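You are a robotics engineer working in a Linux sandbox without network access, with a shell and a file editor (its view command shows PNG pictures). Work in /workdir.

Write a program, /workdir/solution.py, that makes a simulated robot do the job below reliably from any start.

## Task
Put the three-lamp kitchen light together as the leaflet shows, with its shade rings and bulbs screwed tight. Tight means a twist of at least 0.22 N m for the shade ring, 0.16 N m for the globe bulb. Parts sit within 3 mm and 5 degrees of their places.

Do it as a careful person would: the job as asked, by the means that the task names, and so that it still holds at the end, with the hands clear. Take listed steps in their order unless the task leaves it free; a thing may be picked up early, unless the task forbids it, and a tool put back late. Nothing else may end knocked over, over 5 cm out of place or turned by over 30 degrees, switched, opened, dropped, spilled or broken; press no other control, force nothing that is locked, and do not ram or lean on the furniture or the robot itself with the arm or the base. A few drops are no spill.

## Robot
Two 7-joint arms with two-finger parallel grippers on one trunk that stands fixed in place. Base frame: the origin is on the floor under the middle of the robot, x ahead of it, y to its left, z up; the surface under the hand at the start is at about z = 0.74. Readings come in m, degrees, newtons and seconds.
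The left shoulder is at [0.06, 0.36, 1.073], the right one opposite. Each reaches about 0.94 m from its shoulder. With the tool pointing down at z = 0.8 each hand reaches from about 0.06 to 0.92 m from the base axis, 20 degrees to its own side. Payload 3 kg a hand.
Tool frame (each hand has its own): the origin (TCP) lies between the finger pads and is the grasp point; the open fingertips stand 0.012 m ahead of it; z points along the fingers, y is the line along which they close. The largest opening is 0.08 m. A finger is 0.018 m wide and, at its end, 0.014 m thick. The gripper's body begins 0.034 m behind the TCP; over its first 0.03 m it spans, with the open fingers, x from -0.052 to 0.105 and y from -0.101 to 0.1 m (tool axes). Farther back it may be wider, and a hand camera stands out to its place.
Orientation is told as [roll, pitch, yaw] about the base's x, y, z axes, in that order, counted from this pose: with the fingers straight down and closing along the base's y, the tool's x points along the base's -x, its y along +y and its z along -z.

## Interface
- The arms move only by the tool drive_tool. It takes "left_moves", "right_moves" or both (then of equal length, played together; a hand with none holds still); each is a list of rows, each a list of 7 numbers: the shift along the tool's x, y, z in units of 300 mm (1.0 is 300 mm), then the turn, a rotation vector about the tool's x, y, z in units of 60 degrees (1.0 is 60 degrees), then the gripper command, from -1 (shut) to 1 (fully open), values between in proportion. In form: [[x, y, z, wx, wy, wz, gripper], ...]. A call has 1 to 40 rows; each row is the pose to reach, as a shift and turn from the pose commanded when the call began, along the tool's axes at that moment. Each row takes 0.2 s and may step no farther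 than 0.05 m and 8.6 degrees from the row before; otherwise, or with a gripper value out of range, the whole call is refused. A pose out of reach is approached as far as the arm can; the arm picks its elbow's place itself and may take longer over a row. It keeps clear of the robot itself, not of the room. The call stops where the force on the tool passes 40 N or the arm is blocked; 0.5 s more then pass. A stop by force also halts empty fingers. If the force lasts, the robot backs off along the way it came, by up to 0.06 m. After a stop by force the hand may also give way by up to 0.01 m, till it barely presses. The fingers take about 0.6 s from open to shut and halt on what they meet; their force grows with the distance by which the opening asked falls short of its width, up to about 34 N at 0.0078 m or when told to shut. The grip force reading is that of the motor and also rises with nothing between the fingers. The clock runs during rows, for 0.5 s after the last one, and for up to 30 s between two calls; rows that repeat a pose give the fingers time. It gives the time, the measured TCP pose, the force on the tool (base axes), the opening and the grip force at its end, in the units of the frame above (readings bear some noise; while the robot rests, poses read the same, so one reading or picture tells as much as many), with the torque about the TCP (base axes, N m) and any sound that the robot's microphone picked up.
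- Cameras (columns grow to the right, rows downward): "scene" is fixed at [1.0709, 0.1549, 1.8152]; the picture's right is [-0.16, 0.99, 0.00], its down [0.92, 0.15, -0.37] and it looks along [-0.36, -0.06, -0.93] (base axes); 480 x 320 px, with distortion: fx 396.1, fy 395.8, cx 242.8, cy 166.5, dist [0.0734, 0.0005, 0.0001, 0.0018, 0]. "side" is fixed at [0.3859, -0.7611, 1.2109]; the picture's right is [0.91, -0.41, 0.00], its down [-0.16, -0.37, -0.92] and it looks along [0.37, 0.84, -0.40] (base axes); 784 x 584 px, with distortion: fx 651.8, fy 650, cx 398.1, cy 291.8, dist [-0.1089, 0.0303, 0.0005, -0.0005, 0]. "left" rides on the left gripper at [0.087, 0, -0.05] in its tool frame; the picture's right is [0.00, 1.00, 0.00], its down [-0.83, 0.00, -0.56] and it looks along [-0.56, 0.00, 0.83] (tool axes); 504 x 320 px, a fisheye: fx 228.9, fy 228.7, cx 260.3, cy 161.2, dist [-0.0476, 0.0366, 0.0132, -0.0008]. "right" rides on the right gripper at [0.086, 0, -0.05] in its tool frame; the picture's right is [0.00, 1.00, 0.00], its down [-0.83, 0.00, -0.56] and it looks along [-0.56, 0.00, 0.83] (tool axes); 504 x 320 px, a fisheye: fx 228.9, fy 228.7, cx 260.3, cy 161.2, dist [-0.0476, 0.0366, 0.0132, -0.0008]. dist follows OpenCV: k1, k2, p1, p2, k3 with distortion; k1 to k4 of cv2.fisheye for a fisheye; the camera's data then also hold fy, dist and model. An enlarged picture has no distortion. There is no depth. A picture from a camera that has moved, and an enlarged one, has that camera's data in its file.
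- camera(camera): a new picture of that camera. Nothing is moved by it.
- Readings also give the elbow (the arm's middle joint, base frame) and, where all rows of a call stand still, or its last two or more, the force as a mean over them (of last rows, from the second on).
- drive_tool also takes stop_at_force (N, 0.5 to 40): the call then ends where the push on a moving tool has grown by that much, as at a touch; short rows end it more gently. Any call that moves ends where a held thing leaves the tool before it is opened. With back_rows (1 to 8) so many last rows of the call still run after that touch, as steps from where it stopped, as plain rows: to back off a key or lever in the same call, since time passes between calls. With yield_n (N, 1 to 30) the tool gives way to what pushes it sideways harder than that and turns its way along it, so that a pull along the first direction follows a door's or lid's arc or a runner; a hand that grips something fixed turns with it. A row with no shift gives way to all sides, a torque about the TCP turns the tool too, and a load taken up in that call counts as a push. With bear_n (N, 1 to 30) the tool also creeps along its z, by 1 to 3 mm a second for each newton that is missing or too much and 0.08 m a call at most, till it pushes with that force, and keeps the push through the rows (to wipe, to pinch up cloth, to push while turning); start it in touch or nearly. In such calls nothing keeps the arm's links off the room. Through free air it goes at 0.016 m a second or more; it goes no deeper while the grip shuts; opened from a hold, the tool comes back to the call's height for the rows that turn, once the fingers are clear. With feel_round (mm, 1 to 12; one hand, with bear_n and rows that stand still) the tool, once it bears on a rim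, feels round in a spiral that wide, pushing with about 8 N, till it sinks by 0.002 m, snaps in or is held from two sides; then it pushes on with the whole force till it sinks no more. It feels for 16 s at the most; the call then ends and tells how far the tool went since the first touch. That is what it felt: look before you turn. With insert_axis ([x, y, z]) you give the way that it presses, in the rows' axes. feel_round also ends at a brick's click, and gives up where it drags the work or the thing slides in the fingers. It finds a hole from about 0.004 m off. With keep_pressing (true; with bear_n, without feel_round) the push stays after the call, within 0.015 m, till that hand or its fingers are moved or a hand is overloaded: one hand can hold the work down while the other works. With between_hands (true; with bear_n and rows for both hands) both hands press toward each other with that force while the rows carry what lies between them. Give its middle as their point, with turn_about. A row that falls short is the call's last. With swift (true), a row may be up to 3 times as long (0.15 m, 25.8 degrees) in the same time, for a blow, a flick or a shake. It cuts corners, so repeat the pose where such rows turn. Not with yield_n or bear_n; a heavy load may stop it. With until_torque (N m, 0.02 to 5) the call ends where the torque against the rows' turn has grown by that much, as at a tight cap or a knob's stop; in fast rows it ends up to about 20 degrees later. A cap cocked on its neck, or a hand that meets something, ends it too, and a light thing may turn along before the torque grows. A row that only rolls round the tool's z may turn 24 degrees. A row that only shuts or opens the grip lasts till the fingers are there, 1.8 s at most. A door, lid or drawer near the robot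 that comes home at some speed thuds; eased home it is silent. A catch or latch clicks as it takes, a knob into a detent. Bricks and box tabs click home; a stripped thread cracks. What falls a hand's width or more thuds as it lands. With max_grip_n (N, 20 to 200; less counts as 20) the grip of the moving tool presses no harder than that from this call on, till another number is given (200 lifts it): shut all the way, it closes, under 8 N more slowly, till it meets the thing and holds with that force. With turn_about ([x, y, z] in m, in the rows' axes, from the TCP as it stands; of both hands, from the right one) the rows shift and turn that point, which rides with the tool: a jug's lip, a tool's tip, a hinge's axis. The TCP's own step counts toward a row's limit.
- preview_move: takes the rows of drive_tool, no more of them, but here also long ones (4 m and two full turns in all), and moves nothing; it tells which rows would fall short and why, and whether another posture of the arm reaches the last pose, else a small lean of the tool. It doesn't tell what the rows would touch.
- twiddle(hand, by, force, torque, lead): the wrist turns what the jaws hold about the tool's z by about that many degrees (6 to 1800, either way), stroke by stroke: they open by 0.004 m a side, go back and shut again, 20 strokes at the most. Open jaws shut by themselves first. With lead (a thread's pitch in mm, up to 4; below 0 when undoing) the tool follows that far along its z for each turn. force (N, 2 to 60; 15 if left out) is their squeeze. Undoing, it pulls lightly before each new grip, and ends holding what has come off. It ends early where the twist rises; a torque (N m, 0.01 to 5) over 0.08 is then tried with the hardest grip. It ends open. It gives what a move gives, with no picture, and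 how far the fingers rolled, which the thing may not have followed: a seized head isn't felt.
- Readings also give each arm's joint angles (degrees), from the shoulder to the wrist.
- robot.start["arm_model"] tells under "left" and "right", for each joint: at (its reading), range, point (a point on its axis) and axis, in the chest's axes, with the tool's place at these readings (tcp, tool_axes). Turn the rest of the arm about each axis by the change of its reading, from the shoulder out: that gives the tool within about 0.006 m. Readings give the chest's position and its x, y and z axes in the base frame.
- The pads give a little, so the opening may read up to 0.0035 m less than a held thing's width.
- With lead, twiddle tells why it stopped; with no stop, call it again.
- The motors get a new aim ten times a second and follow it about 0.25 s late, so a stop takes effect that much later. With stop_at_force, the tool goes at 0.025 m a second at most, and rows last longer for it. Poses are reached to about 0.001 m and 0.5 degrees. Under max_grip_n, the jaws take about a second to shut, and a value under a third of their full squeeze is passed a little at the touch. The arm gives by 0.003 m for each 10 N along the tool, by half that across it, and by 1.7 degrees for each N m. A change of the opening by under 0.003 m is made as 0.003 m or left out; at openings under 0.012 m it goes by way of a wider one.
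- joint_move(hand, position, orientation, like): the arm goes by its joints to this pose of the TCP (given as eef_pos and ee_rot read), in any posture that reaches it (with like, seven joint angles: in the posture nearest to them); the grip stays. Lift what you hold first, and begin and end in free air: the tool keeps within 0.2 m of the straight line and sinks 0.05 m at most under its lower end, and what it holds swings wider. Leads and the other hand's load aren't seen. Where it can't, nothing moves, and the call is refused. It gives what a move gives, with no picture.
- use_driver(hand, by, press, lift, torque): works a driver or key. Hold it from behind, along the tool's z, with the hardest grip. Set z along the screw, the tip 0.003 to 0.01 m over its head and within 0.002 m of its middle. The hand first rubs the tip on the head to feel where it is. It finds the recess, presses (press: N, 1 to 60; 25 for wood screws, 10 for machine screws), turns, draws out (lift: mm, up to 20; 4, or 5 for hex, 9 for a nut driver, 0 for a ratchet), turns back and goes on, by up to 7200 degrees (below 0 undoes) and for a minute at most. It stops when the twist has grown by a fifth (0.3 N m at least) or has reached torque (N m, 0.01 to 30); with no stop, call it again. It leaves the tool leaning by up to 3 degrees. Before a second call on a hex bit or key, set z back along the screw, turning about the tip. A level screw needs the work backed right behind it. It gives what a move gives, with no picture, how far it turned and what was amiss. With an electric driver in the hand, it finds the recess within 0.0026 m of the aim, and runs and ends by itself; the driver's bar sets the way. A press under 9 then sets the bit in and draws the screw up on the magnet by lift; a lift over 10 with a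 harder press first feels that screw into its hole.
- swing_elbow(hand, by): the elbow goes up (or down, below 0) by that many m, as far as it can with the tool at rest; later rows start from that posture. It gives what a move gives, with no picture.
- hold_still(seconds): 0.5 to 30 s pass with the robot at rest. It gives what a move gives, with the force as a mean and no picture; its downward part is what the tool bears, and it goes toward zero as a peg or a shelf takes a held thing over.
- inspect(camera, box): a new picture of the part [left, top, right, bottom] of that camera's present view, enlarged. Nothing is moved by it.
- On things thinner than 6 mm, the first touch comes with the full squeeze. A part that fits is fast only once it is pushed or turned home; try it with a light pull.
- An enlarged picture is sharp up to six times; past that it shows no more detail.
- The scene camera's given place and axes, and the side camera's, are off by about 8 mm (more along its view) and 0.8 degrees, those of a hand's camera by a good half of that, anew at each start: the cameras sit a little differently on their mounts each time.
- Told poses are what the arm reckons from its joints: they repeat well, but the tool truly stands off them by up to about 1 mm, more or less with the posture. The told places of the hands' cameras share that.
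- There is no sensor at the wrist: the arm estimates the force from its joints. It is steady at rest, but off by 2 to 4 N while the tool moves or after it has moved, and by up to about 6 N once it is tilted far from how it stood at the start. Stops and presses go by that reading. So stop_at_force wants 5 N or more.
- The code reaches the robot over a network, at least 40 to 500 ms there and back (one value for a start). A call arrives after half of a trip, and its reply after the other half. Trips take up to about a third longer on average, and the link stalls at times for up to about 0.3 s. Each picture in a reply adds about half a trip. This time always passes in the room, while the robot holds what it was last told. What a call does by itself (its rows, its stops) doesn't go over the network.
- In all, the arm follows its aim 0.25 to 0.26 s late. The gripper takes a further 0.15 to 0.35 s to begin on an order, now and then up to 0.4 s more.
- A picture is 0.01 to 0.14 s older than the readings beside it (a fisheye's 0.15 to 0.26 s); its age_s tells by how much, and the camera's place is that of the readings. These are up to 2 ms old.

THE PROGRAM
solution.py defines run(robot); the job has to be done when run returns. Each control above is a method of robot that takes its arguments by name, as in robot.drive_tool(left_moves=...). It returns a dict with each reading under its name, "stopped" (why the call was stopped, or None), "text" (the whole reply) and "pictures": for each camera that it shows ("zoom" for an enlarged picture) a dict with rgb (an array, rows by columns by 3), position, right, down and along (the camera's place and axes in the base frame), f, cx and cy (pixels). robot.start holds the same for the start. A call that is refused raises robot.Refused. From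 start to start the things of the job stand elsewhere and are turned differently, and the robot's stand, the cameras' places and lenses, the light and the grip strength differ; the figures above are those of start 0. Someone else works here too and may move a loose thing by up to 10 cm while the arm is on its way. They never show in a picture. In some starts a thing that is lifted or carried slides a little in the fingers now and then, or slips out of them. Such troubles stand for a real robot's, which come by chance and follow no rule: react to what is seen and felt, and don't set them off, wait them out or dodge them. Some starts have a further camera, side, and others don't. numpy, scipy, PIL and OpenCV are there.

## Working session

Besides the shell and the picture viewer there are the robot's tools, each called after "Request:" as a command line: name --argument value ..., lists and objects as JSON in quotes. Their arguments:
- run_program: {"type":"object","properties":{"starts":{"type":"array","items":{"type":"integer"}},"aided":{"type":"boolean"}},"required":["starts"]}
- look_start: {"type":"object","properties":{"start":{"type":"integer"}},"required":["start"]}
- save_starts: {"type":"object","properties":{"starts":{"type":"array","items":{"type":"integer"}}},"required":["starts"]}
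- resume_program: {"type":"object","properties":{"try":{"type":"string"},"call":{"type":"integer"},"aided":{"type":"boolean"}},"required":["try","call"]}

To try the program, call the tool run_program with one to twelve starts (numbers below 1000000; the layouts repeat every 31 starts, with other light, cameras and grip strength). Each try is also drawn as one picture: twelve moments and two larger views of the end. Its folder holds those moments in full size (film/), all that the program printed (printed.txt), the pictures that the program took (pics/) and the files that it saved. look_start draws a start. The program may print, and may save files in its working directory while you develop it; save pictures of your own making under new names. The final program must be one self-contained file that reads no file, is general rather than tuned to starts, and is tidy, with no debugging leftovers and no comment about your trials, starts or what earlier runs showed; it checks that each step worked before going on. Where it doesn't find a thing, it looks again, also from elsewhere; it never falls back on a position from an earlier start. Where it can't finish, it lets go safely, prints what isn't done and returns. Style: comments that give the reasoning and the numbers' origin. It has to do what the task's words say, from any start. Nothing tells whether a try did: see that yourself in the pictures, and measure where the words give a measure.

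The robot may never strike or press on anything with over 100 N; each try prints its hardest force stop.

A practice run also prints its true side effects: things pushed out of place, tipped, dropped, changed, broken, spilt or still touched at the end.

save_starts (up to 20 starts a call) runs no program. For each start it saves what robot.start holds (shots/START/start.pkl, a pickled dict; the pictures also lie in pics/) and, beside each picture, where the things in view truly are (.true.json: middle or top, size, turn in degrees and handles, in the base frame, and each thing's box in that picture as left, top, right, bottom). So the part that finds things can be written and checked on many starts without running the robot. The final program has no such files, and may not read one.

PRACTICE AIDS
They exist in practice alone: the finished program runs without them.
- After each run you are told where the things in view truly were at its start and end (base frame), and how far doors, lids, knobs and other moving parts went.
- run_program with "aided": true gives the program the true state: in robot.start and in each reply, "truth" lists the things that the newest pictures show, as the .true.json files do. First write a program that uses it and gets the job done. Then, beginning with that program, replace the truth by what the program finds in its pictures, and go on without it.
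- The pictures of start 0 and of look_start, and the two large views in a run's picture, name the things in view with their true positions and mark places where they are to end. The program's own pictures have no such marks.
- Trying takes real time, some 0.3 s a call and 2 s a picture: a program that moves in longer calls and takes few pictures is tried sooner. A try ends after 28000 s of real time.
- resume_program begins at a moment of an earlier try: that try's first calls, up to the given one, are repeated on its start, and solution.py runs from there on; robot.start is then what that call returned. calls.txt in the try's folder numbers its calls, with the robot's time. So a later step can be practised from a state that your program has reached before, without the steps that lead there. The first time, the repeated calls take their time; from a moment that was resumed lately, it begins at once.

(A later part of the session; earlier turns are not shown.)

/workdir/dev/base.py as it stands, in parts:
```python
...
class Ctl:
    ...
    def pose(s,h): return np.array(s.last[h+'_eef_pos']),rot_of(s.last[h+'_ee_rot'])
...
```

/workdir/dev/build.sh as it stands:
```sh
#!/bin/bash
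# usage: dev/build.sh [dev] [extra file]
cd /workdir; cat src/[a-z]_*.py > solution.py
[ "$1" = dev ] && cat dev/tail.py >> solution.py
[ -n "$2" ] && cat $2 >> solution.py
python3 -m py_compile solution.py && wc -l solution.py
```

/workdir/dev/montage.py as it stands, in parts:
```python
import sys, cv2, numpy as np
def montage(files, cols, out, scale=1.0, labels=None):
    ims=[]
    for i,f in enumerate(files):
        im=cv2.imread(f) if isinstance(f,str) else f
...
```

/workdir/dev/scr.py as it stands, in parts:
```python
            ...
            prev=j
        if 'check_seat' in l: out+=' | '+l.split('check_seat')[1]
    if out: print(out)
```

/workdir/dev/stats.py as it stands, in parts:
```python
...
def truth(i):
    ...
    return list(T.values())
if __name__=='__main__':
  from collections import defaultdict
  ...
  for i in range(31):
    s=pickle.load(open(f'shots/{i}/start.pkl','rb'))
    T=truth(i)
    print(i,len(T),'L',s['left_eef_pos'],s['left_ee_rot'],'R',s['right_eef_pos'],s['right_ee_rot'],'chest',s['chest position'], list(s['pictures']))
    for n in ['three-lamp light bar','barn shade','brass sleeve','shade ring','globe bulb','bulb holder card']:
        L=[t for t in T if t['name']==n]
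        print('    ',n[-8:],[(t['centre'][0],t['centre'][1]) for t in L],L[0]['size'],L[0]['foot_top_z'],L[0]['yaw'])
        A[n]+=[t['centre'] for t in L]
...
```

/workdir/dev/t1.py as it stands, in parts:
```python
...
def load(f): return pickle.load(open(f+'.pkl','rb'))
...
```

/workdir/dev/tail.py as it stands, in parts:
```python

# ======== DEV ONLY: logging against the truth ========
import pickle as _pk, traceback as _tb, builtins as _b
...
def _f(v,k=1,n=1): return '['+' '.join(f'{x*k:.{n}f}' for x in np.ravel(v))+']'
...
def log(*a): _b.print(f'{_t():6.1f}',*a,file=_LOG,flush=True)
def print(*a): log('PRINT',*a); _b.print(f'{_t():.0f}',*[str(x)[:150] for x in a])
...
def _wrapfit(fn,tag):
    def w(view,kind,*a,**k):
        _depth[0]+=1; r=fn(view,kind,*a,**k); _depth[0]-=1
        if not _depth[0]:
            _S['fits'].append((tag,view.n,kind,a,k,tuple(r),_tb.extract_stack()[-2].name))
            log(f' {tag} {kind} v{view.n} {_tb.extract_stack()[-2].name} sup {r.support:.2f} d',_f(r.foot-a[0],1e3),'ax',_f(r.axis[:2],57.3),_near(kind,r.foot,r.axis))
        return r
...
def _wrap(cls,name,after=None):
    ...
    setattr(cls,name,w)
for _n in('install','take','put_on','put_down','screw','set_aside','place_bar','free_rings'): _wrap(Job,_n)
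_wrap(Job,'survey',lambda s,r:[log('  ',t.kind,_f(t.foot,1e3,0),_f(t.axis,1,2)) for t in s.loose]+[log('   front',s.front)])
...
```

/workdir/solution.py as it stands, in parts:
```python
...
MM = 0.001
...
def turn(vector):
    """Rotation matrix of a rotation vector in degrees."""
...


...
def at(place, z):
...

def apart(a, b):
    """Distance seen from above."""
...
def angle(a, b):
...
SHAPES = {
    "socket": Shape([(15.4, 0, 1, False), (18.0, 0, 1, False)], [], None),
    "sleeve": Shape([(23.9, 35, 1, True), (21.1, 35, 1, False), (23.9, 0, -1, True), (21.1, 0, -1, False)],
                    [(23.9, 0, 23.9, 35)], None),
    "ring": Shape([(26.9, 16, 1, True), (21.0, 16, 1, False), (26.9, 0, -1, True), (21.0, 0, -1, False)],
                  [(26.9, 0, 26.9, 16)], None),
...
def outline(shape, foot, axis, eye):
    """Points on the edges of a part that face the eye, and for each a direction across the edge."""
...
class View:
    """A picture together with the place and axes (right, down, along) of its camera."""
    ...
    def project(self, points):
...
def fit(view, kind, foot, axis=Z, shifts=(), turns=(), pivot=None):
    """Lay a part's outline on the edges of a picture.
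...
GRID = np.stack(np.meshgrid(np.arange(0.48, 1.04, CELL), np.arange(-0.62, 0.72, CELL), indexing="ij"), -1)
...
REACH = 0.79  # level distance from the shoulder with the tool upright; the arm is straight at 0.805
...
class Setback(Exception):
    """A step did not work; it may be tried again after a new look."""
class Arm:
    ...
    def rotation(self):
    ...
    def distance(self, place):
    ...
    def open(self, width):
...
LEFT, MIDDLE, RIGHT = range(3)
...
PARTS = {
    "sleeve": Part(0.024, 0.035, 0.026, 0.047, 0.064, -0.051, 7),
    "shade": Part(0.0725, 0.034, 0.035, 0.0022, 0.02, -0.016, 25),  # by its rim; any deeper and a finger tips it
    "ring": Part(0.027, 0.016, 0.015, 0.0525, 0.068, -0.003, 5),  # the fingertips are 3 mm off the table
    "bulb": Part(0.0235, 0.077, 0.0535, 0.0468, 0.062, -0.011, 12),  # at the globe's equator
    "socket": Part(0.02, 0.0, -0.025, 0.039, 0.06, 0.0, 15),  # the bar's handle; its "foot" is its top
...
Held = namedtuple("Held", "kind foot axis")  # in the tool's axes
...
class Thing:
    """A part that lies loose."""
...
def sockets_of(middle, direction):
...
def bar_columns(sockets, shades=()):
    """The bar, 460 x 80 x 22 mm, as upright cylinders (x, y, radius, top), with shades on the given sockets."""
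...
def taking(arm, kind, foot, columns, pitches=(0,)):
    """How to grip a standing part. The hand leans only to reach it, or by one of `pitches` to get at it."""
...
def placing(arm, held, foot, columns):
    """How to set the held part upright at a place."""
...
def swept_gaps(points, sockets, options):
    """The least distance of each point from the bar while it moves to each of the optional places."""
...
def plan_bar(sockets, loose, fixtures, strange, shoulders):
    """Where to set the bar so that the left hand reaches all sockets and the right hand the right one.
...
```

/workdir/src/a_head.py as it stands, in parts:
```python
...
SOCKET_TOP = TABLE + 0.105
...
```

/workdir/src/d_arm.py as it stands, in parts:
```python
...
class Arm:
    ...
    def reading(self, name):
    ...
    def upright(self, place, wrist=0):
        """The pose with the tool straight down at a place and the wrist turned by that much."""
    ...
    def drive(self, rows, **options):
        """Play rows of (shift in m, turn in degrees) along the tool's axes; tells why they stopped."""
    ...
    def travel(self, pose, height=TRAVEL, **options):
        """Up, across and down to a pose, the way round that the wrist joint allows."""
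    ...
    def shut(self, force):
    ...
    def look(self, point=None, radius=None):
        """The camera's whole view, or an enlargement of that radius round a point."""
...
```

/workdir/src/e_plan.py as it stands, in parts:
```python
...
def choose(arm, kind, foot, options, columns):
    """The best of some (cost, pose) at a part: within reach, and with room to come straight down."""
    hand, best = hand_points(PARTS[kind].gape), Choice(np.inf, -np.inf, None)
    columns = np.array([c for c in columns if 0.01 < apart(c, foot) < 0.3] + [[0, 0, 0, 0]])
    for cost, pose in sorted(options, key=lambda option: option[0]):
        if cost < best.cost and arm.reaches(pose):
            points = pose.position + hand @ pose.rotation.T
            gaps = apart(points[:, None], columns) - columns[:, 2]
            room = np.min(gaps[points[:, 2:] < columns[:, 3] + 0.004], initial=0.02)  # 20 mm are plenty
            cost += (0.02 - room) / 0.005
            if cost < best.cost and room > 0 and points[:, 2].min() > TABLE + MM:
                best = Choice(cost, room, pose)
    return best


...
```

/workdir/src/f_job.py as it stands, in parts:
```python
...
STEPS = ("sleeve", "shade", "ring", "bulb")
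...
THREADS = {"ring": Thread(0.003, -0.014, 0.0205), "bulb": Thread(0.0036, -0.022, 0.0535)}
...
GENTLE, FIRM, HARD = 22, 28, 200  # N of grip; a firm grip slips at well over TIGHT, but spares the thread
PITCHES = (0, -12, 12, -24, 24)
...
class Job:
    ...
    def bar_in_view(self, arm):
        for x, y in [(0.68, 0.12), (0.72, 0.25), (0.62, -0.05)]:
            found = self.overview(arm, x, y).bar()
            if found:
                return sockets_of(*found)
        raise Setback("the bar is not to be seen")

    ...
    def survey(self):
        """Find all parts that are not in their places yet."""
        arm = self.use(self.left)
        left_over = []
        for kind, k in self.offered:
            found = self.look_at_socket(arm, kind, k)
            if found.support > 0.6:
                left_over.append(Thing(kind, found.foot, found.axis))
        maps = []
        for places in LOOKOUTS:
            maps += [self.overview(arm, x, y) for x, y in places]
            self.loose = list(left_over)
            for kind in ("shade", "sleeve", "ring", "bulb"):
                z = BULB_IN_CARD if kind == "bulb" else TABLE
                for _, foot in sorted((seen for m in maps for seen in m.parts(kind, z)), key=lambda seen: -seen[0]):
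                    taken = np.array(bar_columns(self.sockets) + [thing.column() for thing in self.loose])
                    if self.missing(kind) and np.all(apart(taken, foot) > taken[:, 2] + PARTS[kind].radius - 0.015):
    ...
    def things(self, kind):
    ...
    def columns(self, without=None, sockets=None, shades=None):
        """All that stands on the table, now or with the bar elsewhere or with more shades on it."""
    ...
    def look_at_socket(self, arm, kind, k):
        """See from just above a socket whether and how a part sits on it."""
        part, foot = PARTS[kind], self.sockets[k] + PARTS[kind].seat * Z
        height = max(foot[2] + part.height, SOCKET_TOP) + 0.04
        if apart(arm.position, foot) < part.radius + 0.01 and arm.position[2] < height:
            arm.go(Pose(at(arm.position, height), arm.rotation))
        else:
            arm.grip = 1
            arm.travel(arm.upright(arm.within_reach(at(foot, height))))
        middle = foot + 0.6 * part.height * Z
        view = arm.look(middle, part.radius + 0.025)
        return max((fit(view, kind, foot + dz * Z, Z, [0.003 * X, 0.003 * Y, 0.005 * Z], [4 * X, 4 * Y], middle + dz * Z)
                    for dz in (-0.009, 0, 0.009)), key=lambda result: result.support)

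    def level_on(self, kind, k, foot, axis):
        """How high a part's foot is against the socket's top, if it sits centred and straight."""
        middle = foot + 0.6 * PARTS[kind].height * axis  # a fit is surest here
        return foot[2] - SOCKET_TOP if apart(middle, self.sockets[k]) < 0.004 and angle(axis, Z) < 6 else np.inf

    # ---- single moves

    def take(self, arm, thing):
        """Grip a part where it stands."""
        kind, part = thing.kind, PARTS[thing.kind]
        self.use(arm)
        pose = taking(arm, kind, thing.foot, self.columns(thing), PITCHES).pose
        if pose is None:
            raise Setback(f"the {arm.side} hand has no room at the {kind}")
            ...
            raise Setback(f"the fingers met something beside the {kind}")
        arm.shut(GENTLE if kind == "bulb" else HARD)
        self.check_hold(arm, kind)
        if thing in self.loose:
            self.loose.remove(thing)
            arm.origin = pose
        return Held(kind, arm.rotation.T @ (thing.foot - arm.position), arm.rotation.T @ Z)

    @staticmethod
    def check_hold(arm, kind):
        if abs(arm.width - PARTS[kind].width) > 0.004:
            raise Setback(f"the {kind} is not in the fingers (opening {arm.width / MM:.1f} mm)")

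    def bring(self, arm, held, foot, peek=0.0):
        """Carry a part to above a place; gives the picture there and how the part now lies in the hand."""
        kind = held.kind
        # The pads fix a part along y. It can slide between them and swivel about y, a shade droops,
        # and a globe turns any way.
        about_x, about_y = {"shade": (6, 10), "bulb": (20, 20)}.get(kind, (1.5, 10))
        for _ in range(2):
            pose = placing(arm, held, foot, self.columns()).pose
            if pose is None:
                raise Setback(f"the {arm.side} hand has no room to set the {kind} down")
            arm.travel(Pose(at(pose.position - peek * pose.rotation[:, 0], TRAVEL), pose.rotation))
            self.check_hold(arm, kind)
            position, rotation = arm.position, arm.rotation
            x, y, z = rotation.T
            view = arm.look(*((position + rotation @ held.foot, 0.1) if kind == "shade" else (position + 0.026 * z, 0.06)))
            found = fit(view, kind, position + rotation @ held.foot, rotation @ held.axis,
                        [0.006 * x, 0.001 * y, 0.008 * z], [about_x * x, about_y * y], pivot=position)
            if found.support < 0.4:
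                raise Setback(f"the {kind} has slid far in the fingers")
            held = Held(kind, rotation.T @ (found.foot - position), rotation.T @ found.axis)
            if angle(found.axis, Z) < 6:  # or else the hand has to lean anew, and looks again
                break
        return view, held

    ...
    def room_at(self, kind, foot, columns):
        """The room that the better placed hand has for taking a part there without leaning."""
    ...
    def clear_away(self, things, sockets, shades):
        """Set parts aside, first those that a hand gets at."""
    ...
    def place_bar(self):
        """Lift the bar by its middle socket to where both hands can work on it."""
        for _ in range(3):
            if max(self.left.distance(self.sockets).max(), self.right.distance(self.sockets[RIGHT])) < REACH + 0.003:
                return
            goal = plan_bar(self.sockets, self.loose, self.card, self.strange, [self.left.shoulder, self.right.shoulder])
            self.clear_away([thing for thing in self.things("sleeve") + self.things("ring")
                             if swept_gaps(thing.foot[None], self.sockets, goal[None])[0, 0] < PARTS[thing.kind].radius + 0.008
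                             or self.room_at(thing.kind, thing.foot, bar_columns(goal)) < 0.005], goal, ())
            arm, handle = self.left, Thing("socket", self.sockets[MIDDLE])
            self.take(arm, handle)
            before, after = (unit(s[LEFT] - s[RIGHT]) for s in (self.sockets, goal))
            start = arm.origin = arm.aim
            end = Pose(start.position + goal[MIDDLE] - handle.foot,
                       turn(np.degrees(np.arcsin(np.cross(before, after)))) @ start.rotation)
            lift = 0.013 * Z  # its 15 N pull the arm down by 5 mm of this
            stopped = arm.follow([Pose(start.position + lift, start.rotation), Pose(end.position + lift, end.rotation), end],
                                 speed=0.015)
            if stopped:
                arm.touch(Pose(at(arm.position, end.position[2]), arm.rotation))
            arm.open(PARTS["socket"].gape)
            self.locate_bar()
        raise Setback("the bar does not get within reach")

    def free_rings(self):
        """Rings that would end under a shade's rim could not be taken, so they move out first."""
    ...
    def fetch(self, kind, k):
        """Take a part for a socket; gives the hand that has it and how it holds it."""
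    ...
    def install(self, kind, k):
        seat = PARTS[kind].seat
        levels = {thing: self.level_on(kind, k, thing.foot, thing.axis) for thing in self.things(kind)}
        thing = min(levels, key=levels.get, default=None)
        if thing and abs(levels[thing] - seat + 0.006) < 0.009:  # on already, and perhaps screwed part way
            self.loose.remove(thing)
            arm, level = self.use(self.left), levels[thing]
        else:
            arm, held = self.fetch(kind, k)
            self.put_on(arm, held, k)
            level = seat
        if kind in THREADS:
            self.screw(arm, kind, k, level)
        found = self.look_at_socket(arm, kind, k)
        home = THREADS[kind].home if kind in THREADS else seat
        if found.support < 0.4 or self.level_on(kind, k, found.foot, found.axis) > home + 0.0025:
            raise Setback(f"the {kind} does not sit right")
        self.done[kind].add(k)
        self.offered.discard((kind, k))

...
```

```bash
cd /workdir && sed -i 's/start = arm.origin = arm.aim/start = arm.aim/' src/f_job.py && dev/build.sh && cat > dev/t6.py <<'E'
import sys,pickle,time; sys.path.insert(0,'dev')
exec(open('solution.py').read().split('# ======== DEV')[0])
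from stats import truth
N={'brass sleeve':'sleeve','shade ring':'ring','barn shade':'shade','globe bulb':'bulb'}
class Rb: pass
def sim(i,seed=0):
    rng=np.random.default_rng(seed+i)
    r=Rb(); r.start=pickle.load(open(f'shots/{i}/start.pkl','rb')); J=Job(r); out=[]
    T=truth(i); b=[t for t in T if t['name'].startswith('three')][0]; a=np.radians(b['yaw']); u=-np.array([np.cos(a),np.sin(a),0])
    J.sockets=sockets_of(np.array(b['centre']),u)
    J.loose=[Thing(N[t['name']],at(np.array(t['centre'])+rng.normal(0,.002,3),t['foot_top_z'][0])) for t in T if t['name'] in N]
    J.card=[[*t.foot[:2],.046,.764] for t in J.things('bulb')]; J.front=.546
    J.strange=np.ones(GRID.shape[:2])
    for t in T:
        if t['name'] not in N and not t['name'].startswith(('three','bulb hol','leaf')): J.strange=np.minimum(J.strange,np.maximum(apart(GRID,t['centre'])-max(t['size'][:2])/2,0))
    def take(arm,th):
        c=taking(arm,th.kind,th.foot,J.columns(th),PITCHES)
        if c.pose is None: raise Setback('no room '+th.kind)
        lean=angle(-c.pose.rotation[:,2],Z)
        out.append(f"{arm.side[0].upper()}{th.kind[:2]}{c.room*1e3:.0f}"+(f'/{lean:.0f}' if lean>1 else ''))
        if th in J.loose: J.loose.remove(th)
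        return Held(th.kind,c.pose.rotation.T@(th.foot-c.pose.position),c.pose.rotation.T@Z)
    def put_down(arm,held,spot):
        c=placing(arm,held,spot,J.columns())
        if c.pose is None: raise Setback('no room down')
        out.append(f'>aside{c.room*1e3:.0f}'); J.loose.append(Thing(held.kind,spot)); return J.loose[-1]
    def put_on(arm,held,k):
        c=placing(arm,held,J.sockets[k]+PARTS[held.kind].seat*Z,J.columns())
        if c.pose is None: raise Setback('no room on '+held.kind)
        if c.room<.015: out.append(f'>on{c.room*1e3:.0f}')
    J.take,J.put_down,J.put_on=take,put_down,put_on
    try:
        if not max(J.left.distance(J.sockets).max(), J.right.distance(J.sockets[RIGHT])) < REACH + 0.003:
            goal=plan_bar(J.sockets,J.loose,J.card,J.strange,[J.left.shoulder,J.right.shoulder])
            J.clear_away([t for t in J.things("sleeve")+J.things("ring") if swept_gaps(t.foot[None],J.sockets,goal[None])[0,0]<PARTS[t.kind].radius+.008 or J.room_at(t.kind,t.foot,bar_columns(goal))<.005],goal,())
            take(J.left,Thing('socket',J.sockets[MIDDLE])); J.sockets=goal+[*rng.normal(0,.0015,2),0]
        for kind in STEPS:
            if kind=='shade': J.free_rings()
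            out.append('|')
            for k in (LEFT,MIDDLE,RIGHT) if kind=='bulb' else (RIGHT,MIDDLE,LEFT):
                arm,held=J.fetch(kind,k); put_on(arm,held,k); J.done[kind].add(k)
    except Setback as e: out.append('FAIL '+str(e))
    return ' '.join(out)
def f(i):
    t=time.time(); s=sim(i,int(sys.argv[1]) if len(sys.argv)>1 else 0); return f'{i} {time.time()-t:.0f}s {s}'
if __name__=='__main__':
    from multiprocessing import Pool
    for l in Pool(6).imap(f,range(31)): print(l)
E
nproc; OMP_NUM_THREADS=1 python3 dev/t6.py
```

```text
1081 solution.py
2
0 4s Lso20 | Lsl20 Lsl20 Lsl20 Lri15 >aside20 | Rsh20 Lsh20 Lsh20 | Rri13 Lri14 Lri15 | Rbu20 Lbu20 Rbu20 Lbu20 Rbu20
1 4s Lso20/4 | Lsl20 Lsl20 Lsl20 Lri20 >aside20 | Rsh20 Lsh20 Lsh20/6 | Lri17 Lri16 Lri20 | Rbu20 Lbu20 Rbu20 Lbu20 Rbu20
2 6s Lso20 | Lsl20 Lsl20 Lsl20 Lri5 >aside20 Lri20 >aside20 | Rsh20 Lsh20 Lsh20 | Lri18 Lri15 Lri20 | Rbu20 Lbu20 Rbu20 Lbu20 Rbu20
3 5s Lso20 | Lsl20 Lsl20 Lsl20 Lri17 >aside20 | Rsh20 Lsh20 Lsh20 | Lri19 Lri9 Lri11 | Lbu20 Lbu20/10 Rbu20
4 4s Lso20/5 | Lsl20 Lsl20 Lsl20 Lri6 >aside20 Lri18 >aside20 | Rsh20 Lsh20 Lsh20 | Lri20 Lri20 Lri19 | Lbu20 Lbu20 Rbu20
5 5s Lso20 | Lsl20 Lsl20 Lsl20 Lri11 >aside20 Lri4 >aside20 | Rsh20 Lsh20 Lsh20 | Rri15 Lri17 Lri19 | Lbu20 Lbu20/6 Rbu20
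6 3s Lsl13 >aside20 Lso20 | Lsl20 Lsl20 Lsl20 | Rsh20 Lsh20 Lsh20/7 | Lri10 Lri20 Lri20 | Rbu20 Lbu20 Rbu20 Lbu20 Rbu20
7 9s Lri20 >aside20 Lso20 | Lsl20 Lsl20 Lsl20 Lri20 >aside20 | Rsh19 Lsh20 Lsh20 | Lri15 Lri20 Lri20 | Rbu20 Lbu20 Rbu20 Lbu20 Rbu20
8 10s Lsl20 >aside20 Lri20 >aside20 Lso20/4 | Lsl20 Lsl20 Lsl20 Lri20 >aside20 | Rsh20 Lsh20 Lsh20 | Lri18 Lri20 Lri20 | Rbu10 Lbu20 Rbu20 Lbu20 Rbu20
9 6s Lso20 | Lsl20 Lsl20 Lsl20 Lri18 >aside20 Lri19 >aside20 | Rsh20 Lsh20 Lsh20/4 | Lri17 Lri15 Lri19 | Rbu20 Lbu20 Rbu20 Lbu20 Rbu20
10 3s Lso20 | Lsl20 Lsl20 Lsl20 | Rsh20 Lsh20 Lsh20 | Rri10 Lri15 Lri13 | Lbu20/4 Rbu20 Lbu20 Rbu20
11 3s Lso20/2 | Lsl20 Lsl20 Lsl20 Lri10 >aside20 | Rsh20 Lsh20 Lsh20 | Lri9 Lri20 Lri20 | Lbu20/4 Rbu20 Lbu20 Rbu20
12 7s Lri20 >aside20 Lso20 | Lsl20 Lsl20 Lsl20 Lri2 >aside20 Lri20 >aside19 | Rsh20 Lsh20 Lsh20 | Lri16 Lri19 Lri17 | Lbu15 Rbu20 Lbu20 Rbu20
13 5s Lso20 | Lsl20 Lsl20 Lsl20 Lri16 >aside20 Lri20 >aside20 | Rsh20 Lsh20 Lsh20 | Lri9 Lri14 Lri20 | Lbu20/4 Rbu20 Lbu20 Rbu20
14 6s Lso20 | Lsl20 Lsl20 Lsl20 Lri14 >aside20 Lri20 >aside20 | Rsh20 Lsh20 Lsh20 | Lri20 Lri16 Lri19 | Lbu20 Lbu20/11 Rbu20
15 3s Lso20/5 | Lsl20 Lsl20 Lsl20 Lri8 >aside20 | Rsh20 Lsh20 Lsh20 | Lri17 Lri17 Lri20 | Lbu20/8 Rbu20 Lbu20 Rbu20
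16 4s Lri5 >aside20 Lso20 | Lsl20 Lsl20 Lsl20 | Rsh20 Lsh20 Lsh20 | Lri20 Lri16 Lri18 | Rbu20 Lbu20 Rbu20 Lbu20 Rbu20
17 5s Lso20 | Lsl20 Lsl20 Lsl20 Lri20 >aside20 Lri8 >aside20 | Rsh20 Lsh20 Lsh20 | Lri18 Lri16 Lri18 | Lbu20/9 Rbu20 Lbu20 Rbu20
18 4s Lso20 | Lsl14 Lsl20 Lsl20 Lri7 >aside20 | Rsh20 Lsh20 Lsh20/5 | Lri16 Lri12 Lri20 | Lbu20/7 Rbu20 Lbu20 Rbu20
19 5s Lso20 | Lsl19 Lsl20 Lsl20 Lri20 >aside20 Lri20 >aside20 | Rsh20 Lsh20 Lsh20/4 | Rri15 Lri14 Lri14 | Lbu20 Rbu20 Lbu20 Rbu20
20 6s Lso20 | Lsl20 Lsl20 Lsl20 Lri20 >aside20 Lri13 >aside20 | Rsh20 Lsh20 Lsh20 | Rri20 Lri20 Lri20 | Lbu20 Lbu20/7 Rbu20
21 5s Lri20 >aside20 Lso20/3 | Lsl20 Lsl20 Lsl20 Lri20 >aside20 | Rsh20 Lsh20 Lsh20 | Lri15 Lri17 Lri18 | Rbu20 Lbu20 Rbu20 Lbu20 Rbu20
22 7s Lri20 >aside20 Lso20/3 | Lsl20 Lsl20 Lsl20 | Rsh20 Lsh20 Lsh20/5 | Lri20 Lri20 Lri20 | Lbu20 Lbu20/5 Rbu20
23 5s Lso20 | Lsl20 Lsl20 Lsl20 Lri20 >aside20 Lri20 >aside20 | Rsh20 Lsh20 Lsh20 | Rri9 Lri15 Lri18 | Rbu20 Lbu20 Rbu20 Lbu20 Rbu20
24 4s Lso20 | Lsl20 Lsl20 Lsl20 Lri20 >aside20 | Rsh20 Lsh20 Lsh20 | Rri20 Lri20 Lri20 | Lbu20 Rbu20 Lbu20 Rbu20
25 5s Lri16 >aside20 Lso20 | Lsl20 Lsl20 Lsl20 Lri20 >aside20 Lri20 >aside20 | Rsh20 Lsh20 Lsh20 | Lri14 Lri20 Lri20 | Lbu20 Rbu20 Lbu20 Rbu20
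26 4s Lso20 | Lsl20 Lsl20 Lsl20 Lri20 >aside20 | Rsh20 Lsh20 Lsh20 | Lri20 Lri20 Lri19 | Lbu18/3 Rbu20 Lbu20 Rbu20
27 3s Lso20/3 | Lsl20 Lsl20 Lsl20 Lri20 >aside20 | Rsh20 Lsh20 Lsh20 | Rri3 Lri20 Lri20 | Lbu20 Rbu20 Lbu20 Rbu20
28 3s Lri20 >aside20 Lso20 | Lsl20 Lsl20 Lsl20 Lri6 >aside20 | Rsh20 Lsh20 Lsh20/9 | Lri18 Lri20 Lri14 | Lbu20/7 Rbu20 Lbu20 Rbu20
29 2s Lso20 | Lsl20 Lsl20 Lsl20 Lri20 >aside20 | Rsh20 Lsh20 Lsh20 | Rri6 Lri19 Lri20 | Lbu20 Rbu20 Lbu20 Rbu20
30 2s Lso20 | Lsl20 Lsl20 Lsl20 | Rsh20/4 Lsh20 Lsh20 | Rri15 Lri20 Lri20 | Rbu20 Lbu20 Rbu20 Lbu20 Rbu20
```

```bash
cd /workdir && python3 - <<'E'
p='src/e_plan.py'; s=open(p).read()
s=s.replace("            cost += (0.02 - room) / 0.005\n","            cost += (0.02 - room) / 0.005 + max(0.008 - room, 0) / MM  # the survey errs by 3 mm\n")
open(p,'w').write(s)
E
dev/build.sh; cat > dev/ld.py <<'E'
import sys,pickle,time,glob; sys.path.insert(0,'dev')
exec(open('solution.py').read().split('# ======== DEV')[0])
from montage import montage
np.set_printoptions(precision=1,suppress=True,linewidth=200)
NM={'sleeve':'brass sleeve','ring':'shade ring','shade':'barn shade','bulb':'globe bulb'}
def dbg(d): return pickle.load(open(d+'/dbg.pkl','rb'))
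def view(d,D,n):
    v=D['views'][n]; f=glob.glob(f'{d}/pics/{n:03d}_*.png')[0]
    return View(dict(v['lens'],rgb=cv2.imread(f)[...,::-1]),v['eye'],v['axes'])
def tr(D,n,kind,p):
    L=[t for t in D['views'][n]['truth'] if t['name']==NM[kind]]
    return min(L,key=lambda t:np.linalg.norm(p-t['centre'])) if L else None
def draw(v,kind,f,big=1):
    im=np.ascontiguousarray(v.lens['rgb'][...,::-1])
    if big!=1: im=cv2.resize(im,None,fx=big,fy=big,interpolation=cv2.INTER_CUBIC)
    if f is None: return im
    P,_=outline(SHAPES[kind],f.foot,f.axis,v.eye)
    for u in v.project(P): cv2.circle(im,tuple(np.rint(((u+.5)*big-.5)*16).astype(int).tolist()),20,(0,0,255),-1,cv2.LINE_AA,4)
    for u in f.pixels: cv2.circle(im,tuple(np.rint(((u+.5)*big-.5)*16).astype(int).tolist()),14,(0,255,0),-1,cv2.LINE_AA,4)
    return im
E
cat > dev/t7.py <<'E'
exec(open('dev/ld.py').read())
from collections import defaultdict
R=defaultdict(list); ims=[]
for d in sorted(glob.glob('runs/013_*')):
    D=dbg(d)
    for tag,n,kind,a,k,r,who in D['fits']:
        if who=='bring' and kind=='bulb':
            v=view(d,D,n); x,y,z=D['views'][n]['rot'].T; P=k['pivot']
            out=[]
            for tx,ty in((0,0),(17,0),(0,17),(0,-17),(-12,12)):
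                Q=turn(tx*x+ty*y)
                f=fit(v,kind,P+Q@(a[0]-P),Q@a[1],a[2],[20*x,20*y],pivot=P)
                out.append(f'{f.support:.2f} {np.linalg.norm(f.foot-r[0])*1e3:.1f} {angle(f.axis,Z):.0f}')
            print(d[9:],n,f'{r[2]:.2f} {angle(r[1],Z):.0f} |',' | '.join(out))
        if who=='check_seat':
            v=view(d,D,n); home={'ring':-.014,'bulb':-.022}.get(kind,PARTS[kind].seat); S=a[0]-home*Z
            for kk in STEPS[STEPS.index(kind):STEPS.index(kind)+2]:
                part=PARTS[kk]; foot=S+part.seat*Z; mid=foot+.6*part.height*Z
                f=max((fit(v,kk,foot+dz*Z,Z,[.003*X,.003*Y,.005*Z],[4*X,4*Y],mid+dz*Z) for dz in(-.009,0,.009)),key=lambda f:f.support)
                R[kind,kk].append((f.support,(f.foot[2]-S[2]-{'ring':-.014,'bulb':-.022}.get(kk,part.seat))*1e3,apart(f.foot+.6*part.height*f.axis,S)*1e3,angle(f.axis,Z)))
        if who=='put_on' and kind=='socket':
            pass
np.set_printoptions(precision=2)
for k,v in R.items(): print(k,len(v),np.min(v,0),np.median(v,0),np.max(v,0))
E
python3 dev/t7.py
```

```text
1081 solution.pyTraceback (most recent call last):
  File "/workdir/dev/t7.py", line 16, in <module>
    v=view(d,D,n); home={'ring':-.014,'bulb':-.022}.get(kind,PARTS[kind].seat); S=a[0]-home*Z
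  File "<string>", line 8, in view
IndexError: list index out of range
```

```bash
cd /workdir && ls runs/013_start11/pics | head -20 | tr '\n' ' '; ls runs/013_start11/pics | wc -l; python3 -c "
import pickle;D=pickle.load(open('runs/013_start11/dbg.pkl','rb'));print(sorted(D['views']))"; ls runs/013_start11/pics | grep png | tail -5; du -sh runs; df -h /workdir | tail -1
```

```text
000_left.json 000_left.png 000_right.json 000_right.png 000_scene.json 000_scene.png 000_side.json 000_side.png 004_left.json 004_left.png 006_zoom.json 006_zoom.png 009_zoom.json 009_zoom.png 011_zoom.json 011_zoom.png 014_zoom.json 014_zoom.png 016_zoom.json 016_zoom.png 164
[3, 5, 7, 9, 11, 13, 15, 17, 19, 20, 21, 22, 23, 25, 27, 29, 35, 36, 37, 38, 40, 44, 49, 51, 55, 56, 61, 63, 68, 73, 75, 77, 78, 79, 80, 81, 83, 85, 87, 91, 97, 99, 101, 103, 105, 107, 109, 111, 115, 116, 121, 127, 131, 132, 137, 139, 143, 144, 149, 153, 158, 191, 193, 197, 245, 247, 249, 251, 256, 260, 264, 268, 274, 276, 278, 280, 282, 284]
320_left.png
322_left.png
324_left.png
326_left.png
328_left.png
757M	runs
/dev/vda        252G  2.3G   79G   3% /
```

```bash
cd /workdir && python3 - <<'E'
p='dev/ld.py'; s=open(p).read()
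s=s.replace("f=glob.glob(f'{d}/pics/{n:03d}_*.png')[0]","F=[f for f in sorted(glob.glob(f'{d}/pics/*.png'),key=lambda f:int(f.split('/')[-1].split('_')[0])) if '/000_' not in f]; assert len(F)==len(D['views']); f=F[sorted(D['views']).index(n)]")
open(p,'w').write(s)
E
python3 dev/t7.py
```

```text
start22 254 0.84 1 | 0.84 0.0 1 | 0.86 0.0 1 | 0.85 0.1 1 | 0.65 16.7 17 | 0.86 0.0 1
start22 264 0.79 1 | 0.81 0.0 0 | 0.79 0.0 0 | 0.80 0.1 1 | 0.68 15.2 17 | 0.80 0.1 0
start22 299 0.86 1 | 0.88 0.0 0 | 0.85 0.0 1 | 0.89 0.0 1 | 0.69 15.7 16 | 0.88 0.0 1
start22 310 0.82 0 | 0.83 0.1 1 | 0.83 0.1 1 | 0.83 0.1 1 | 0.77 18.1 19 | 0.61 6.2 6
start22 343 0.86 0 | 0.86 0.0 0 | 0.86 0.0 0 | 0.81 0.1 1 | 0.68 16.0 17 | 0.83 0.1 0
start28 279 0.87 1 | 0.86 0.0 1 | 0.85 0.3 0 | 0.87 0.0 0 | 0.77 14.0 15 | 0.53 16.7 18
start28 289 0.82 1 | 0.80 0.0 1 | 0.80 0.0 1 | 0.85 0.0 1 | 0.67 15.7 17 | 0.52 10.9 11
start28 328 0.86 1 | 0.86 0.0 1 | 0.84 0.1 1 | 0.87 0.1 1 | 0.71 16.3 17 | 0.86 0.0 1
start28 338 0.83 1 | 0.83 0.0 1 | 0.66 2.8 3 | 0.83 0.1 1 | 0.69 15.7 16 | 0.83 0.0 1
start28 372 0.85 1 | 0.85 0.0 1 | 0.85 0.0 1 | 0.85 0.0 1 | 0.77 11.8 13 | 0.84 0.0 1
start3 315 0.85 0 | 0.84 0.0 0 | 0.84 0.0 0 | 0.82 0.0 0 | 0.63 17.2 19 | 0.82 0.0 0
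start3 325 0.86 1 | 0.86 0.0 1 | 0.86 0.0 1 | 0.84 0.0 0 | 0.78 17.9 20 | 0.71 0.8 1
start3 367 0.81 0 | 0.81 0.0 0 | 0.81 0.0 0 | 0.81 0.0 0 | 0.62 18.1 19 | 0.61 6.0 6
start3 377 0.83 0 | 0.83 0.0 0 | 0.85 0.1 0 | 0.85 0.0 0 | 0.71 17.4 20 | 0.84 0.0 0
start3 410 0.82 1 | 0.83 0.0 1 | 0.63 6.0 6 | 0.80 0.2 1 | 0.67 16.1 17 | 0.80 0.1 1
start6 296 0.88 0 | 0.86 0.1 0 | 0.88 0.1 0 | 0.88 0.1 0 | 0.73 16.3 17 | 0.57 13.2 14
start6 306 0.76 0 | 0.77 0.0 0 | 0.78 0.1 0 | 0.79 0.0 0 | 0.71 15.7 17 | 0.78 0.1 0
start6 345 0.88 0 | 0.88 0.0 0 | 0.87 0.1 0 | 0.88 0.0 0 | 0.70 14.9 16 | 0.89 0.0 0
start6 355 0.78 0 | 0.77 0.0 0 | 0.64 9.5 10 | 0.77 0.0 0 | 0.65 15.4 17 | 0.48 12.3 13
start6 393 0.88 1 | 0.88 0.0 1 | 0.89 0.0 1 | 0.86 0.0 1 | 0.75 16.3 18 | 0.59 11.3 12
start7 258 0.81 0 | 0.81 0.0 0 | 0.88 0.0 0 | 0.81 0.0 0 | 0.78 15.1 16 | 0.57 19.0 21
start7 268 0.86 1 | 0.86 0.0 1 | 0.55 10.4 11 | 0.84 0.0 1 | 0.77 14.8 17 | 0.84 0.1 1
start7 306 0.86 1 | 0.89 0.0 1 | 0.89 0.0 1 | 0.90 0.0 1 | 0.74 15.2 17 | 0.90 0.1 1
start7 318 0.83 0 | 0.87 0.0 0 | 0.51 12.4 13 | 0.80 0.0 0 | 0.68 15.0 17 | 0.80 0.1 0
start7 352 0.89 0 | 0.90 0.0 0 | 0.90 0.0 0 | 0.90 0.0 0 | 0.76 16.1 17 | 0.91 0.0 0
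start8 334 0.85 1 | 0.86 0.0 1 | 0.85 0.1 1 | 0.85 0.0 1 | 0.63 14.1 15 | 0.59 10.3 10
start8 344 0.81 0 | 0.80 0.0 0 | 0.80 0.0 0 | 0.81 0.0 0 | 0.64 15.7 17 | 0.82 0.0 0
start8 384 0.86 1 | 0.85 0.0 1 | 0.85 0.1 1 | 0.86 0.0 1 | 0.74 13.6 15 | 0.60 3.3 3
start8 394 0.91 1 | 0.88 0.1 1 | 0.86 0.1 1 | 0.89 0.1 1 | 0.68 16.1 17 | 0.89 0.1 1
start8 443 0.78 2 | 0.80 0.1 2 | 0.59 10.4 13 | 0.77 0.1 2 | 0.68 16.8 17 | 0.79 0.0 2
('sleeve', 'sleeve') 30 [ 0.61 -0.94  0.08  0.03] [ 0.67 -0.04  0.44  0.42] [0.76 1.67 1.19 1.76]
('sleeve', 'shade') 30 [ 0. -9.  0.  0.] [ 0. -9.  0.  0.] [ 0. -9.  0.  0.]
('shade', 'shade') 30 [ 0.47 -0.94  0.15  0.08] [0.51 0.24 0.93 0.59] [0.62 0.96 1.86 1.32]
('shade', 'ring') 30 [ 0.13 -3.31  0.56  0.23] [0.19 2.57 4.65 3.36] [ 0.25 28.54  7.6   7.48]
('ring', 'ring') 20 [ 0.77 -0.72  0.06  0.09] [0.82 0.02 0.5  0.34] [0.88 1.11 0.95 0.73]
('ring', 'bulb') 20 [ 0.39 16.53  1.12  0.17] [ 0.45 19.3   4.26  0.79] [ 0.5  20.61  6.51  5.5 ]
('bulb', 'bulb') 17 [ 0.65 -0.07  0.05  0.22] [0.78 0.54 0.74 2.45] [0.87 0.94 1.36 5.35]
```

```bash
cd /workdir && python3 - <<'E'
p='src/f_job.py'; s=open(p).read()
a=s.index('        # The pads fix a part along y.'); b=s.index('        for _ in range(2):\n            pose = placing')
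s=s[:a]+s[b:]
a=s.index('            position, rotation = arm.position, arm.rotation\n            x, y, z = rotation.T'); b=s.index('            if angle(found.axis, Z) < 6')
s=s[:a]+'''            view, held = self.look_in_hand(arm, held)
'''+s[b:]
s=s.replace("            if angle(found.axis, Z) < 6:","            if angle(arm.rotation @ held.axis, Z) < 6:")
s=s.replace('''    def bring(self, arm, held, foot, peek=0.0):''','''    @staticmethod
    def look_in_hand(arm, held):
        """The pads fix a part along y, but it can slide and swivel between them, and a shade droops."""
        kind, position, rotation = held.kind, arm.position, arm.rotation
        x, y, z = rotation.T
        view = arm.look(position + rotation @ held.foot, 0.1) if kind == "shade" else arm.look(position + 0.026 * z, 0.06)
        turns = [{"shade": 6, "bulb": 7}.get(kind, 1.5) * x, 10 * y]
        fits = []
        # A globe may lie any way in the fingers, as after leaning in its card; one fit does not span that.
        for a, b in itertools.product((-12, 0, 12) if kind == "bulb" else (0,), repeat=2):
            tipped = turn(a * x + b * y) @ rotation
            result = fit(view, kind, position + tipped @ held.foot, tipped @ held.axis,
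                         [0.006 * x, 0.001 * y, 0.008 * z], turns, pivot=position)
            fits.append((result.support - 0.003 * angle(result.axis, rotation @ held.axis), result))
        _, found = max(fits, key=lambda pair: pair[0])
        if found.support < 0.4:
            raise Setback(f"the {kind} has slid far in the fingers")
        return view, Held(kind, rotation.T @ (found.foot - position), rotation.T @ found.axis)

    def bring(self, arm, held, foot, peek=0.0):''')
s=s.replace("angle(axis, Z) < 6 else np.inf","angle(axis, Z) < 9 else np.inf")
s=s.replace("            if found.support > 0.6:\n                left_over","            if found.support > (0.6 if kind == \"bulb\" else 0.42):  # an empty socket's rings half pass for a bulb\n                left_over")
open(p,'w').write(s)
E
dev/build.sh; cat > dev/t7.py <<'E'
exec(open('dev/ld.py').read())
from collections import defaultdict
R=defaultdict(list)
class A: pass
for d in sorted(glob.glob('runs/013_*')):
    D=dbg(d); c=0
    for tag,n,kind,a,k,r,who in D['fits']:
        if who=='bring' and kind=='bulb' and n%2:
            v=view(d,D,n); Rm=D['views'][n]['rot']; P=k['pivot']; arm=A(); arm.position=P; arm.rotation=Rm; arm.look=lambda *a:v
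            out=[]
            for tx,ty in((0,0),(17,0),(0,17),(0,-17),(-12,12),(-13,-13),(6,6)):
                Q=turn([tx,ty,0]); t0=time.time()
                _,h=Job.look_in_hand(arm,Held(kind,Q@Rm.T@(a[0]-P),Q@Rm.T@a[1]))
                out.append(f'{np.linalg.norm(P+Rm@h.foot-r[0])*1e3:.1f}')
            print(d[9:],n,' '.join(out),f'{time.time()-t0:.1f}s')
        if who=='calibrate' and c<7:
            c+=1; v=view(d,D,n); S=r[0]; kk='sleeve'
            part=PARTS[kk]; foot=S+part.seat*Z; mid=foot+.6*part.height*Z
            f=max((fit(v,kk,foot+dz*Z,Z,[.003*X,.003*Y,.005*Z],[4*X,4*Y],mid+dz*Z) for dz in(-.009,0,.009)),key=lambda f:f.support)
            R[c].append((f.support,(f.foot[2]-foot[2])*1e3))
np.set_printoptions(precision=2)
for k,v in R.items(): print(k,len(v),np.min(v,0),np.median(v,0),np.max(v,0))
E
python3 dev/t7.py
```

```text
1090 solution.py
start22 299 0.1 0.0 0.1 0.2 0.0 26.3 0.0 0.2s
start22 343 0.0 0.0 0.0 29.1 0.0 30.7 0.0 0.2s
start28 279 0.0 0.0 0.0 29.3 0.0 28.1 0.1 0.2s
start28 289 0.0 0.0 0.1 34.2 0.0 0.0 0.0 0.2s
start3 315 0.0 0.1 0.0 0.0 0.0 0.0 0.0 0.5s
start3 325 0.0 0.0 0.0 26.4 0.0 29.8 0.0 0.3s
start3 367 0.0 0.0 0.4 33.6 0.0 0.0 0.1 0.2s
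start3 377 0.0 0.0 0.0 26.5 0.1 29.6 0.0 0.2s
start6 345 0.1 0.0 0.0 34.6 0.1 28.2 0.0 0.2s
start6 355 0.0 0.0 0.1 35.0 0.0 31.1 0.1 0.2s
start6 393 0.0 0.0 0.0 29.2 0.0 35.5 0.0 0.2s
start8 443 0.1 0.1 0.1 31.7 0.1 27.0 0.0 0.2s
1 10 [ 0.29 -0.54] [0.33 1.12] [0.42 7.77]
2 10 [0.28 0.78] [0.34 2.36] [ 0.41 11.41]
3 10 [0.34 1.11] [0.37 2.08] [0.44 6.14]
4 10 [0.28 1.4 ] [0.32 2.99] [ 0.36 10.19]
5 10 [0.28 1.71] [0.35 8.71] [ 0.39 11.55]
6 10 [ 0.27 -1.02] [0.3 2. ] [ 0.38 11.58]
7 10 [ 0.43 -3.32] [0.5  4.13] [0.54 7.88]
```

```bash
cd /workdir && python3 - <<'E'
p='src/f_job.py'; s=open(p).read()
a=s.index("            result = fit(view, kind, position + tipped"); b=s.index('        if found.support < 0.4:\n            raise Setback(f"the {kind} has slid')
s=s[:a]+'''            fits.append(fit(view, kind, position + tipped @ held.foot, tipped @ held.axis,
                            [0.006 * x, 0.001 * y, 0.008 * z], turns, pivot=position))
        found = max(fits, key=lambda result: result.support * len(result.pixels))
'''+s[b:]
a=s.index('            if found.support > (0.6 if'); b=s.index('                left_over.append')
s=s[:a]+'            if found:\n'+s[b:]
s=s.replace('''        return max((fit(view, kind, foot + dz * Z, Z, [0.003 * X, 0.003 * Y, 0.005 * Z], [4 * X, 4 * Y], middle + dz * Z)
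                    for dz in (-0.009, 0, 0.009)), key=lambda result: result.support)
''','''        found = max((fit(view, kind, foot + dz * Z, Z, [0.003 * X, 0.003 * Y, 0.005 * Z], [4 * X, 4 * Y], middle + dz * Z)
                     for dz in (-0.009, 0, 0.009)), key=lambda result: result.support)
        # The socket's own edges can stand in for half of an outline; a shade's white on white shows little more.
        return Thing(kind, found.foot, found.axis) if found.support > (0.38 if kind == "shade" else 0.54) else None
''')
s=s.replace('''        left_over = []
        for kind, k in self.offered:
            found = self.look_at_socket(arm, kind, k)
            if found:
                left_over.append(Thing(kind, found.foot, found.axis))
''','''        left_over = list(filter(None, (self.look_at_socket(arm, kind, k) for kind, k in self.offered)))
''')
s=s.replace('"""See from just above a socket whether and how a part sits on it."""','"""The part of that kind on a socket, as seen from just above; None if there is none."""')
a=s.index('    def level_on('); b=s.index('    # ---- single moves')
s=s[:a]+'''    def level_on(self, thing, k):
        """How high a part's foot is against the socket's top, if it sits centred and straight."""
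        middle = thing.foot + 0.6 * PARTS[thing.kind].height * thing.axis  # a fit is surest here
        centred = apart(middle, self.sockets[k]) < 0.004 and angle(thing.axis, Z) < 9
        return thing.foot[2] - SOCKET_TOP if centred else np.inf

'''+s[b:]
s=s.replace("self.level_on(kind, k, thing.foot, thing.axis) for","self.level_on(thing, k) for")
s=s.replace("        if found.support < 0.4 or self.level_on(kind, k, found.foot, found.axis) > home + 0.0025:","        if not found or abs(self.level_on(found, k) - home) > 0.0025:")
open(p,'w').write(s)

p='dev/tail.py'; s=open(p).read()
s=s.replace("'set_aside','place_bar','free_rings'): _wrap(Job,_n)","'set_aside','place_bar','free_rings','let_go'): _wrap(Job,_n)\n_wrap(Job,'look_at_socket')")
s=s.replace("            log(f' {tag} {kind}","            if r.support>0.55 or _tb.extract_stack()[-2].name!='look_in_hand' or kind!='bulb': log(f' {tag} {kind}")
open(p,'w').write(s)
E
dev/build.sh; python3 dev/t7.py | head -12
cat > dev/x_probe.py <<'E'

_screw=Job.screw
def _probe(s,arm,kind,k,level):
    """dev: measure the torque that the tight part takes, in small still steps, with the firm grip"""
    _screw(s,arm,kind,k,level)
    if k!=MIDDLE: return
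    z=(0*Z,0*Z)
    arm.drive([z]*4); T0=arm.reading('ft_torque')[2]
    arm.shut(FIRM); T=[]
    for i in range(8):
        arm.drive([(0*Z,-1.5*Z)]*4); T.append(arm.reading('ft_torque')[2]-T0)
    arm.open(PARTS[kind].gape); T1=arm.reading('ft_torque')[2]-T0
    log('BREAKAWAY',kind,_f(T,1,2),f'{T1:.2f}')
    _screw(s,arm,kind,k,THREADS[kind].home)
Job.screw=_probe
_inst=Job.install
def _inst2(s,kind,k):
    _inst(s,kind,k)
    if kind=='shade' and k==LEFT:
        log('FALSE? shade from above'); s.left.travel(s.left.upright(at(s.sockets[k],0.96))); s.look_at_socket(s.left,'shade',k)
    if kind=='sleeve' and k==LEFT:
        log('FALSE? shade on sleeve'); s.look_at_socket(s.left,'shade',k)
Job.install=_inst2
E
dev/build.sh dev dev/x_probe.py
```

```text
1088 solution.py
start22 299 0.1 0.0 0.1 0.2 0.0 0.1 0.0 0.2s
start22 343 0.0 0.0 0.0 0.0 0.0 0.2 0.0 0.2s
start28 279 0.0 0.0 0.0 0.0 0.0 0.0 0.1 0.2s
start28 289 0.0 0.0 0.1 0.2 0.0 0.0 0.0 0.2s
start3 315 0.0 0.1 0.0 0.0 0.0 0.0 0.1 0.2s
start3 325 0.0 0.0 0.0 0.0 0.0 0.0 0.0 0.2s
start3 367 0.0 0.0 0.4 0.0 0.0 0.0 0.0 0.2s
start3 377 0.0 0.0 0.0 0.0 0.1 0.0 0.0 0.2s
start6 345 0.1 0.0 0.0 0.1 0.1 0.0 0.0 0.2s
start6 355 0.0 0.0 0.1 0.0 0.0 0.2 0.1 0.3s
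start6 393 0.0 0.0 0.3 0.0 0.0 0.0 0.0 0.2s
start8 443 0.1 0.1 0.1 0.1 0.1 0.0 0.0 0.2s
1179 solution.py
```

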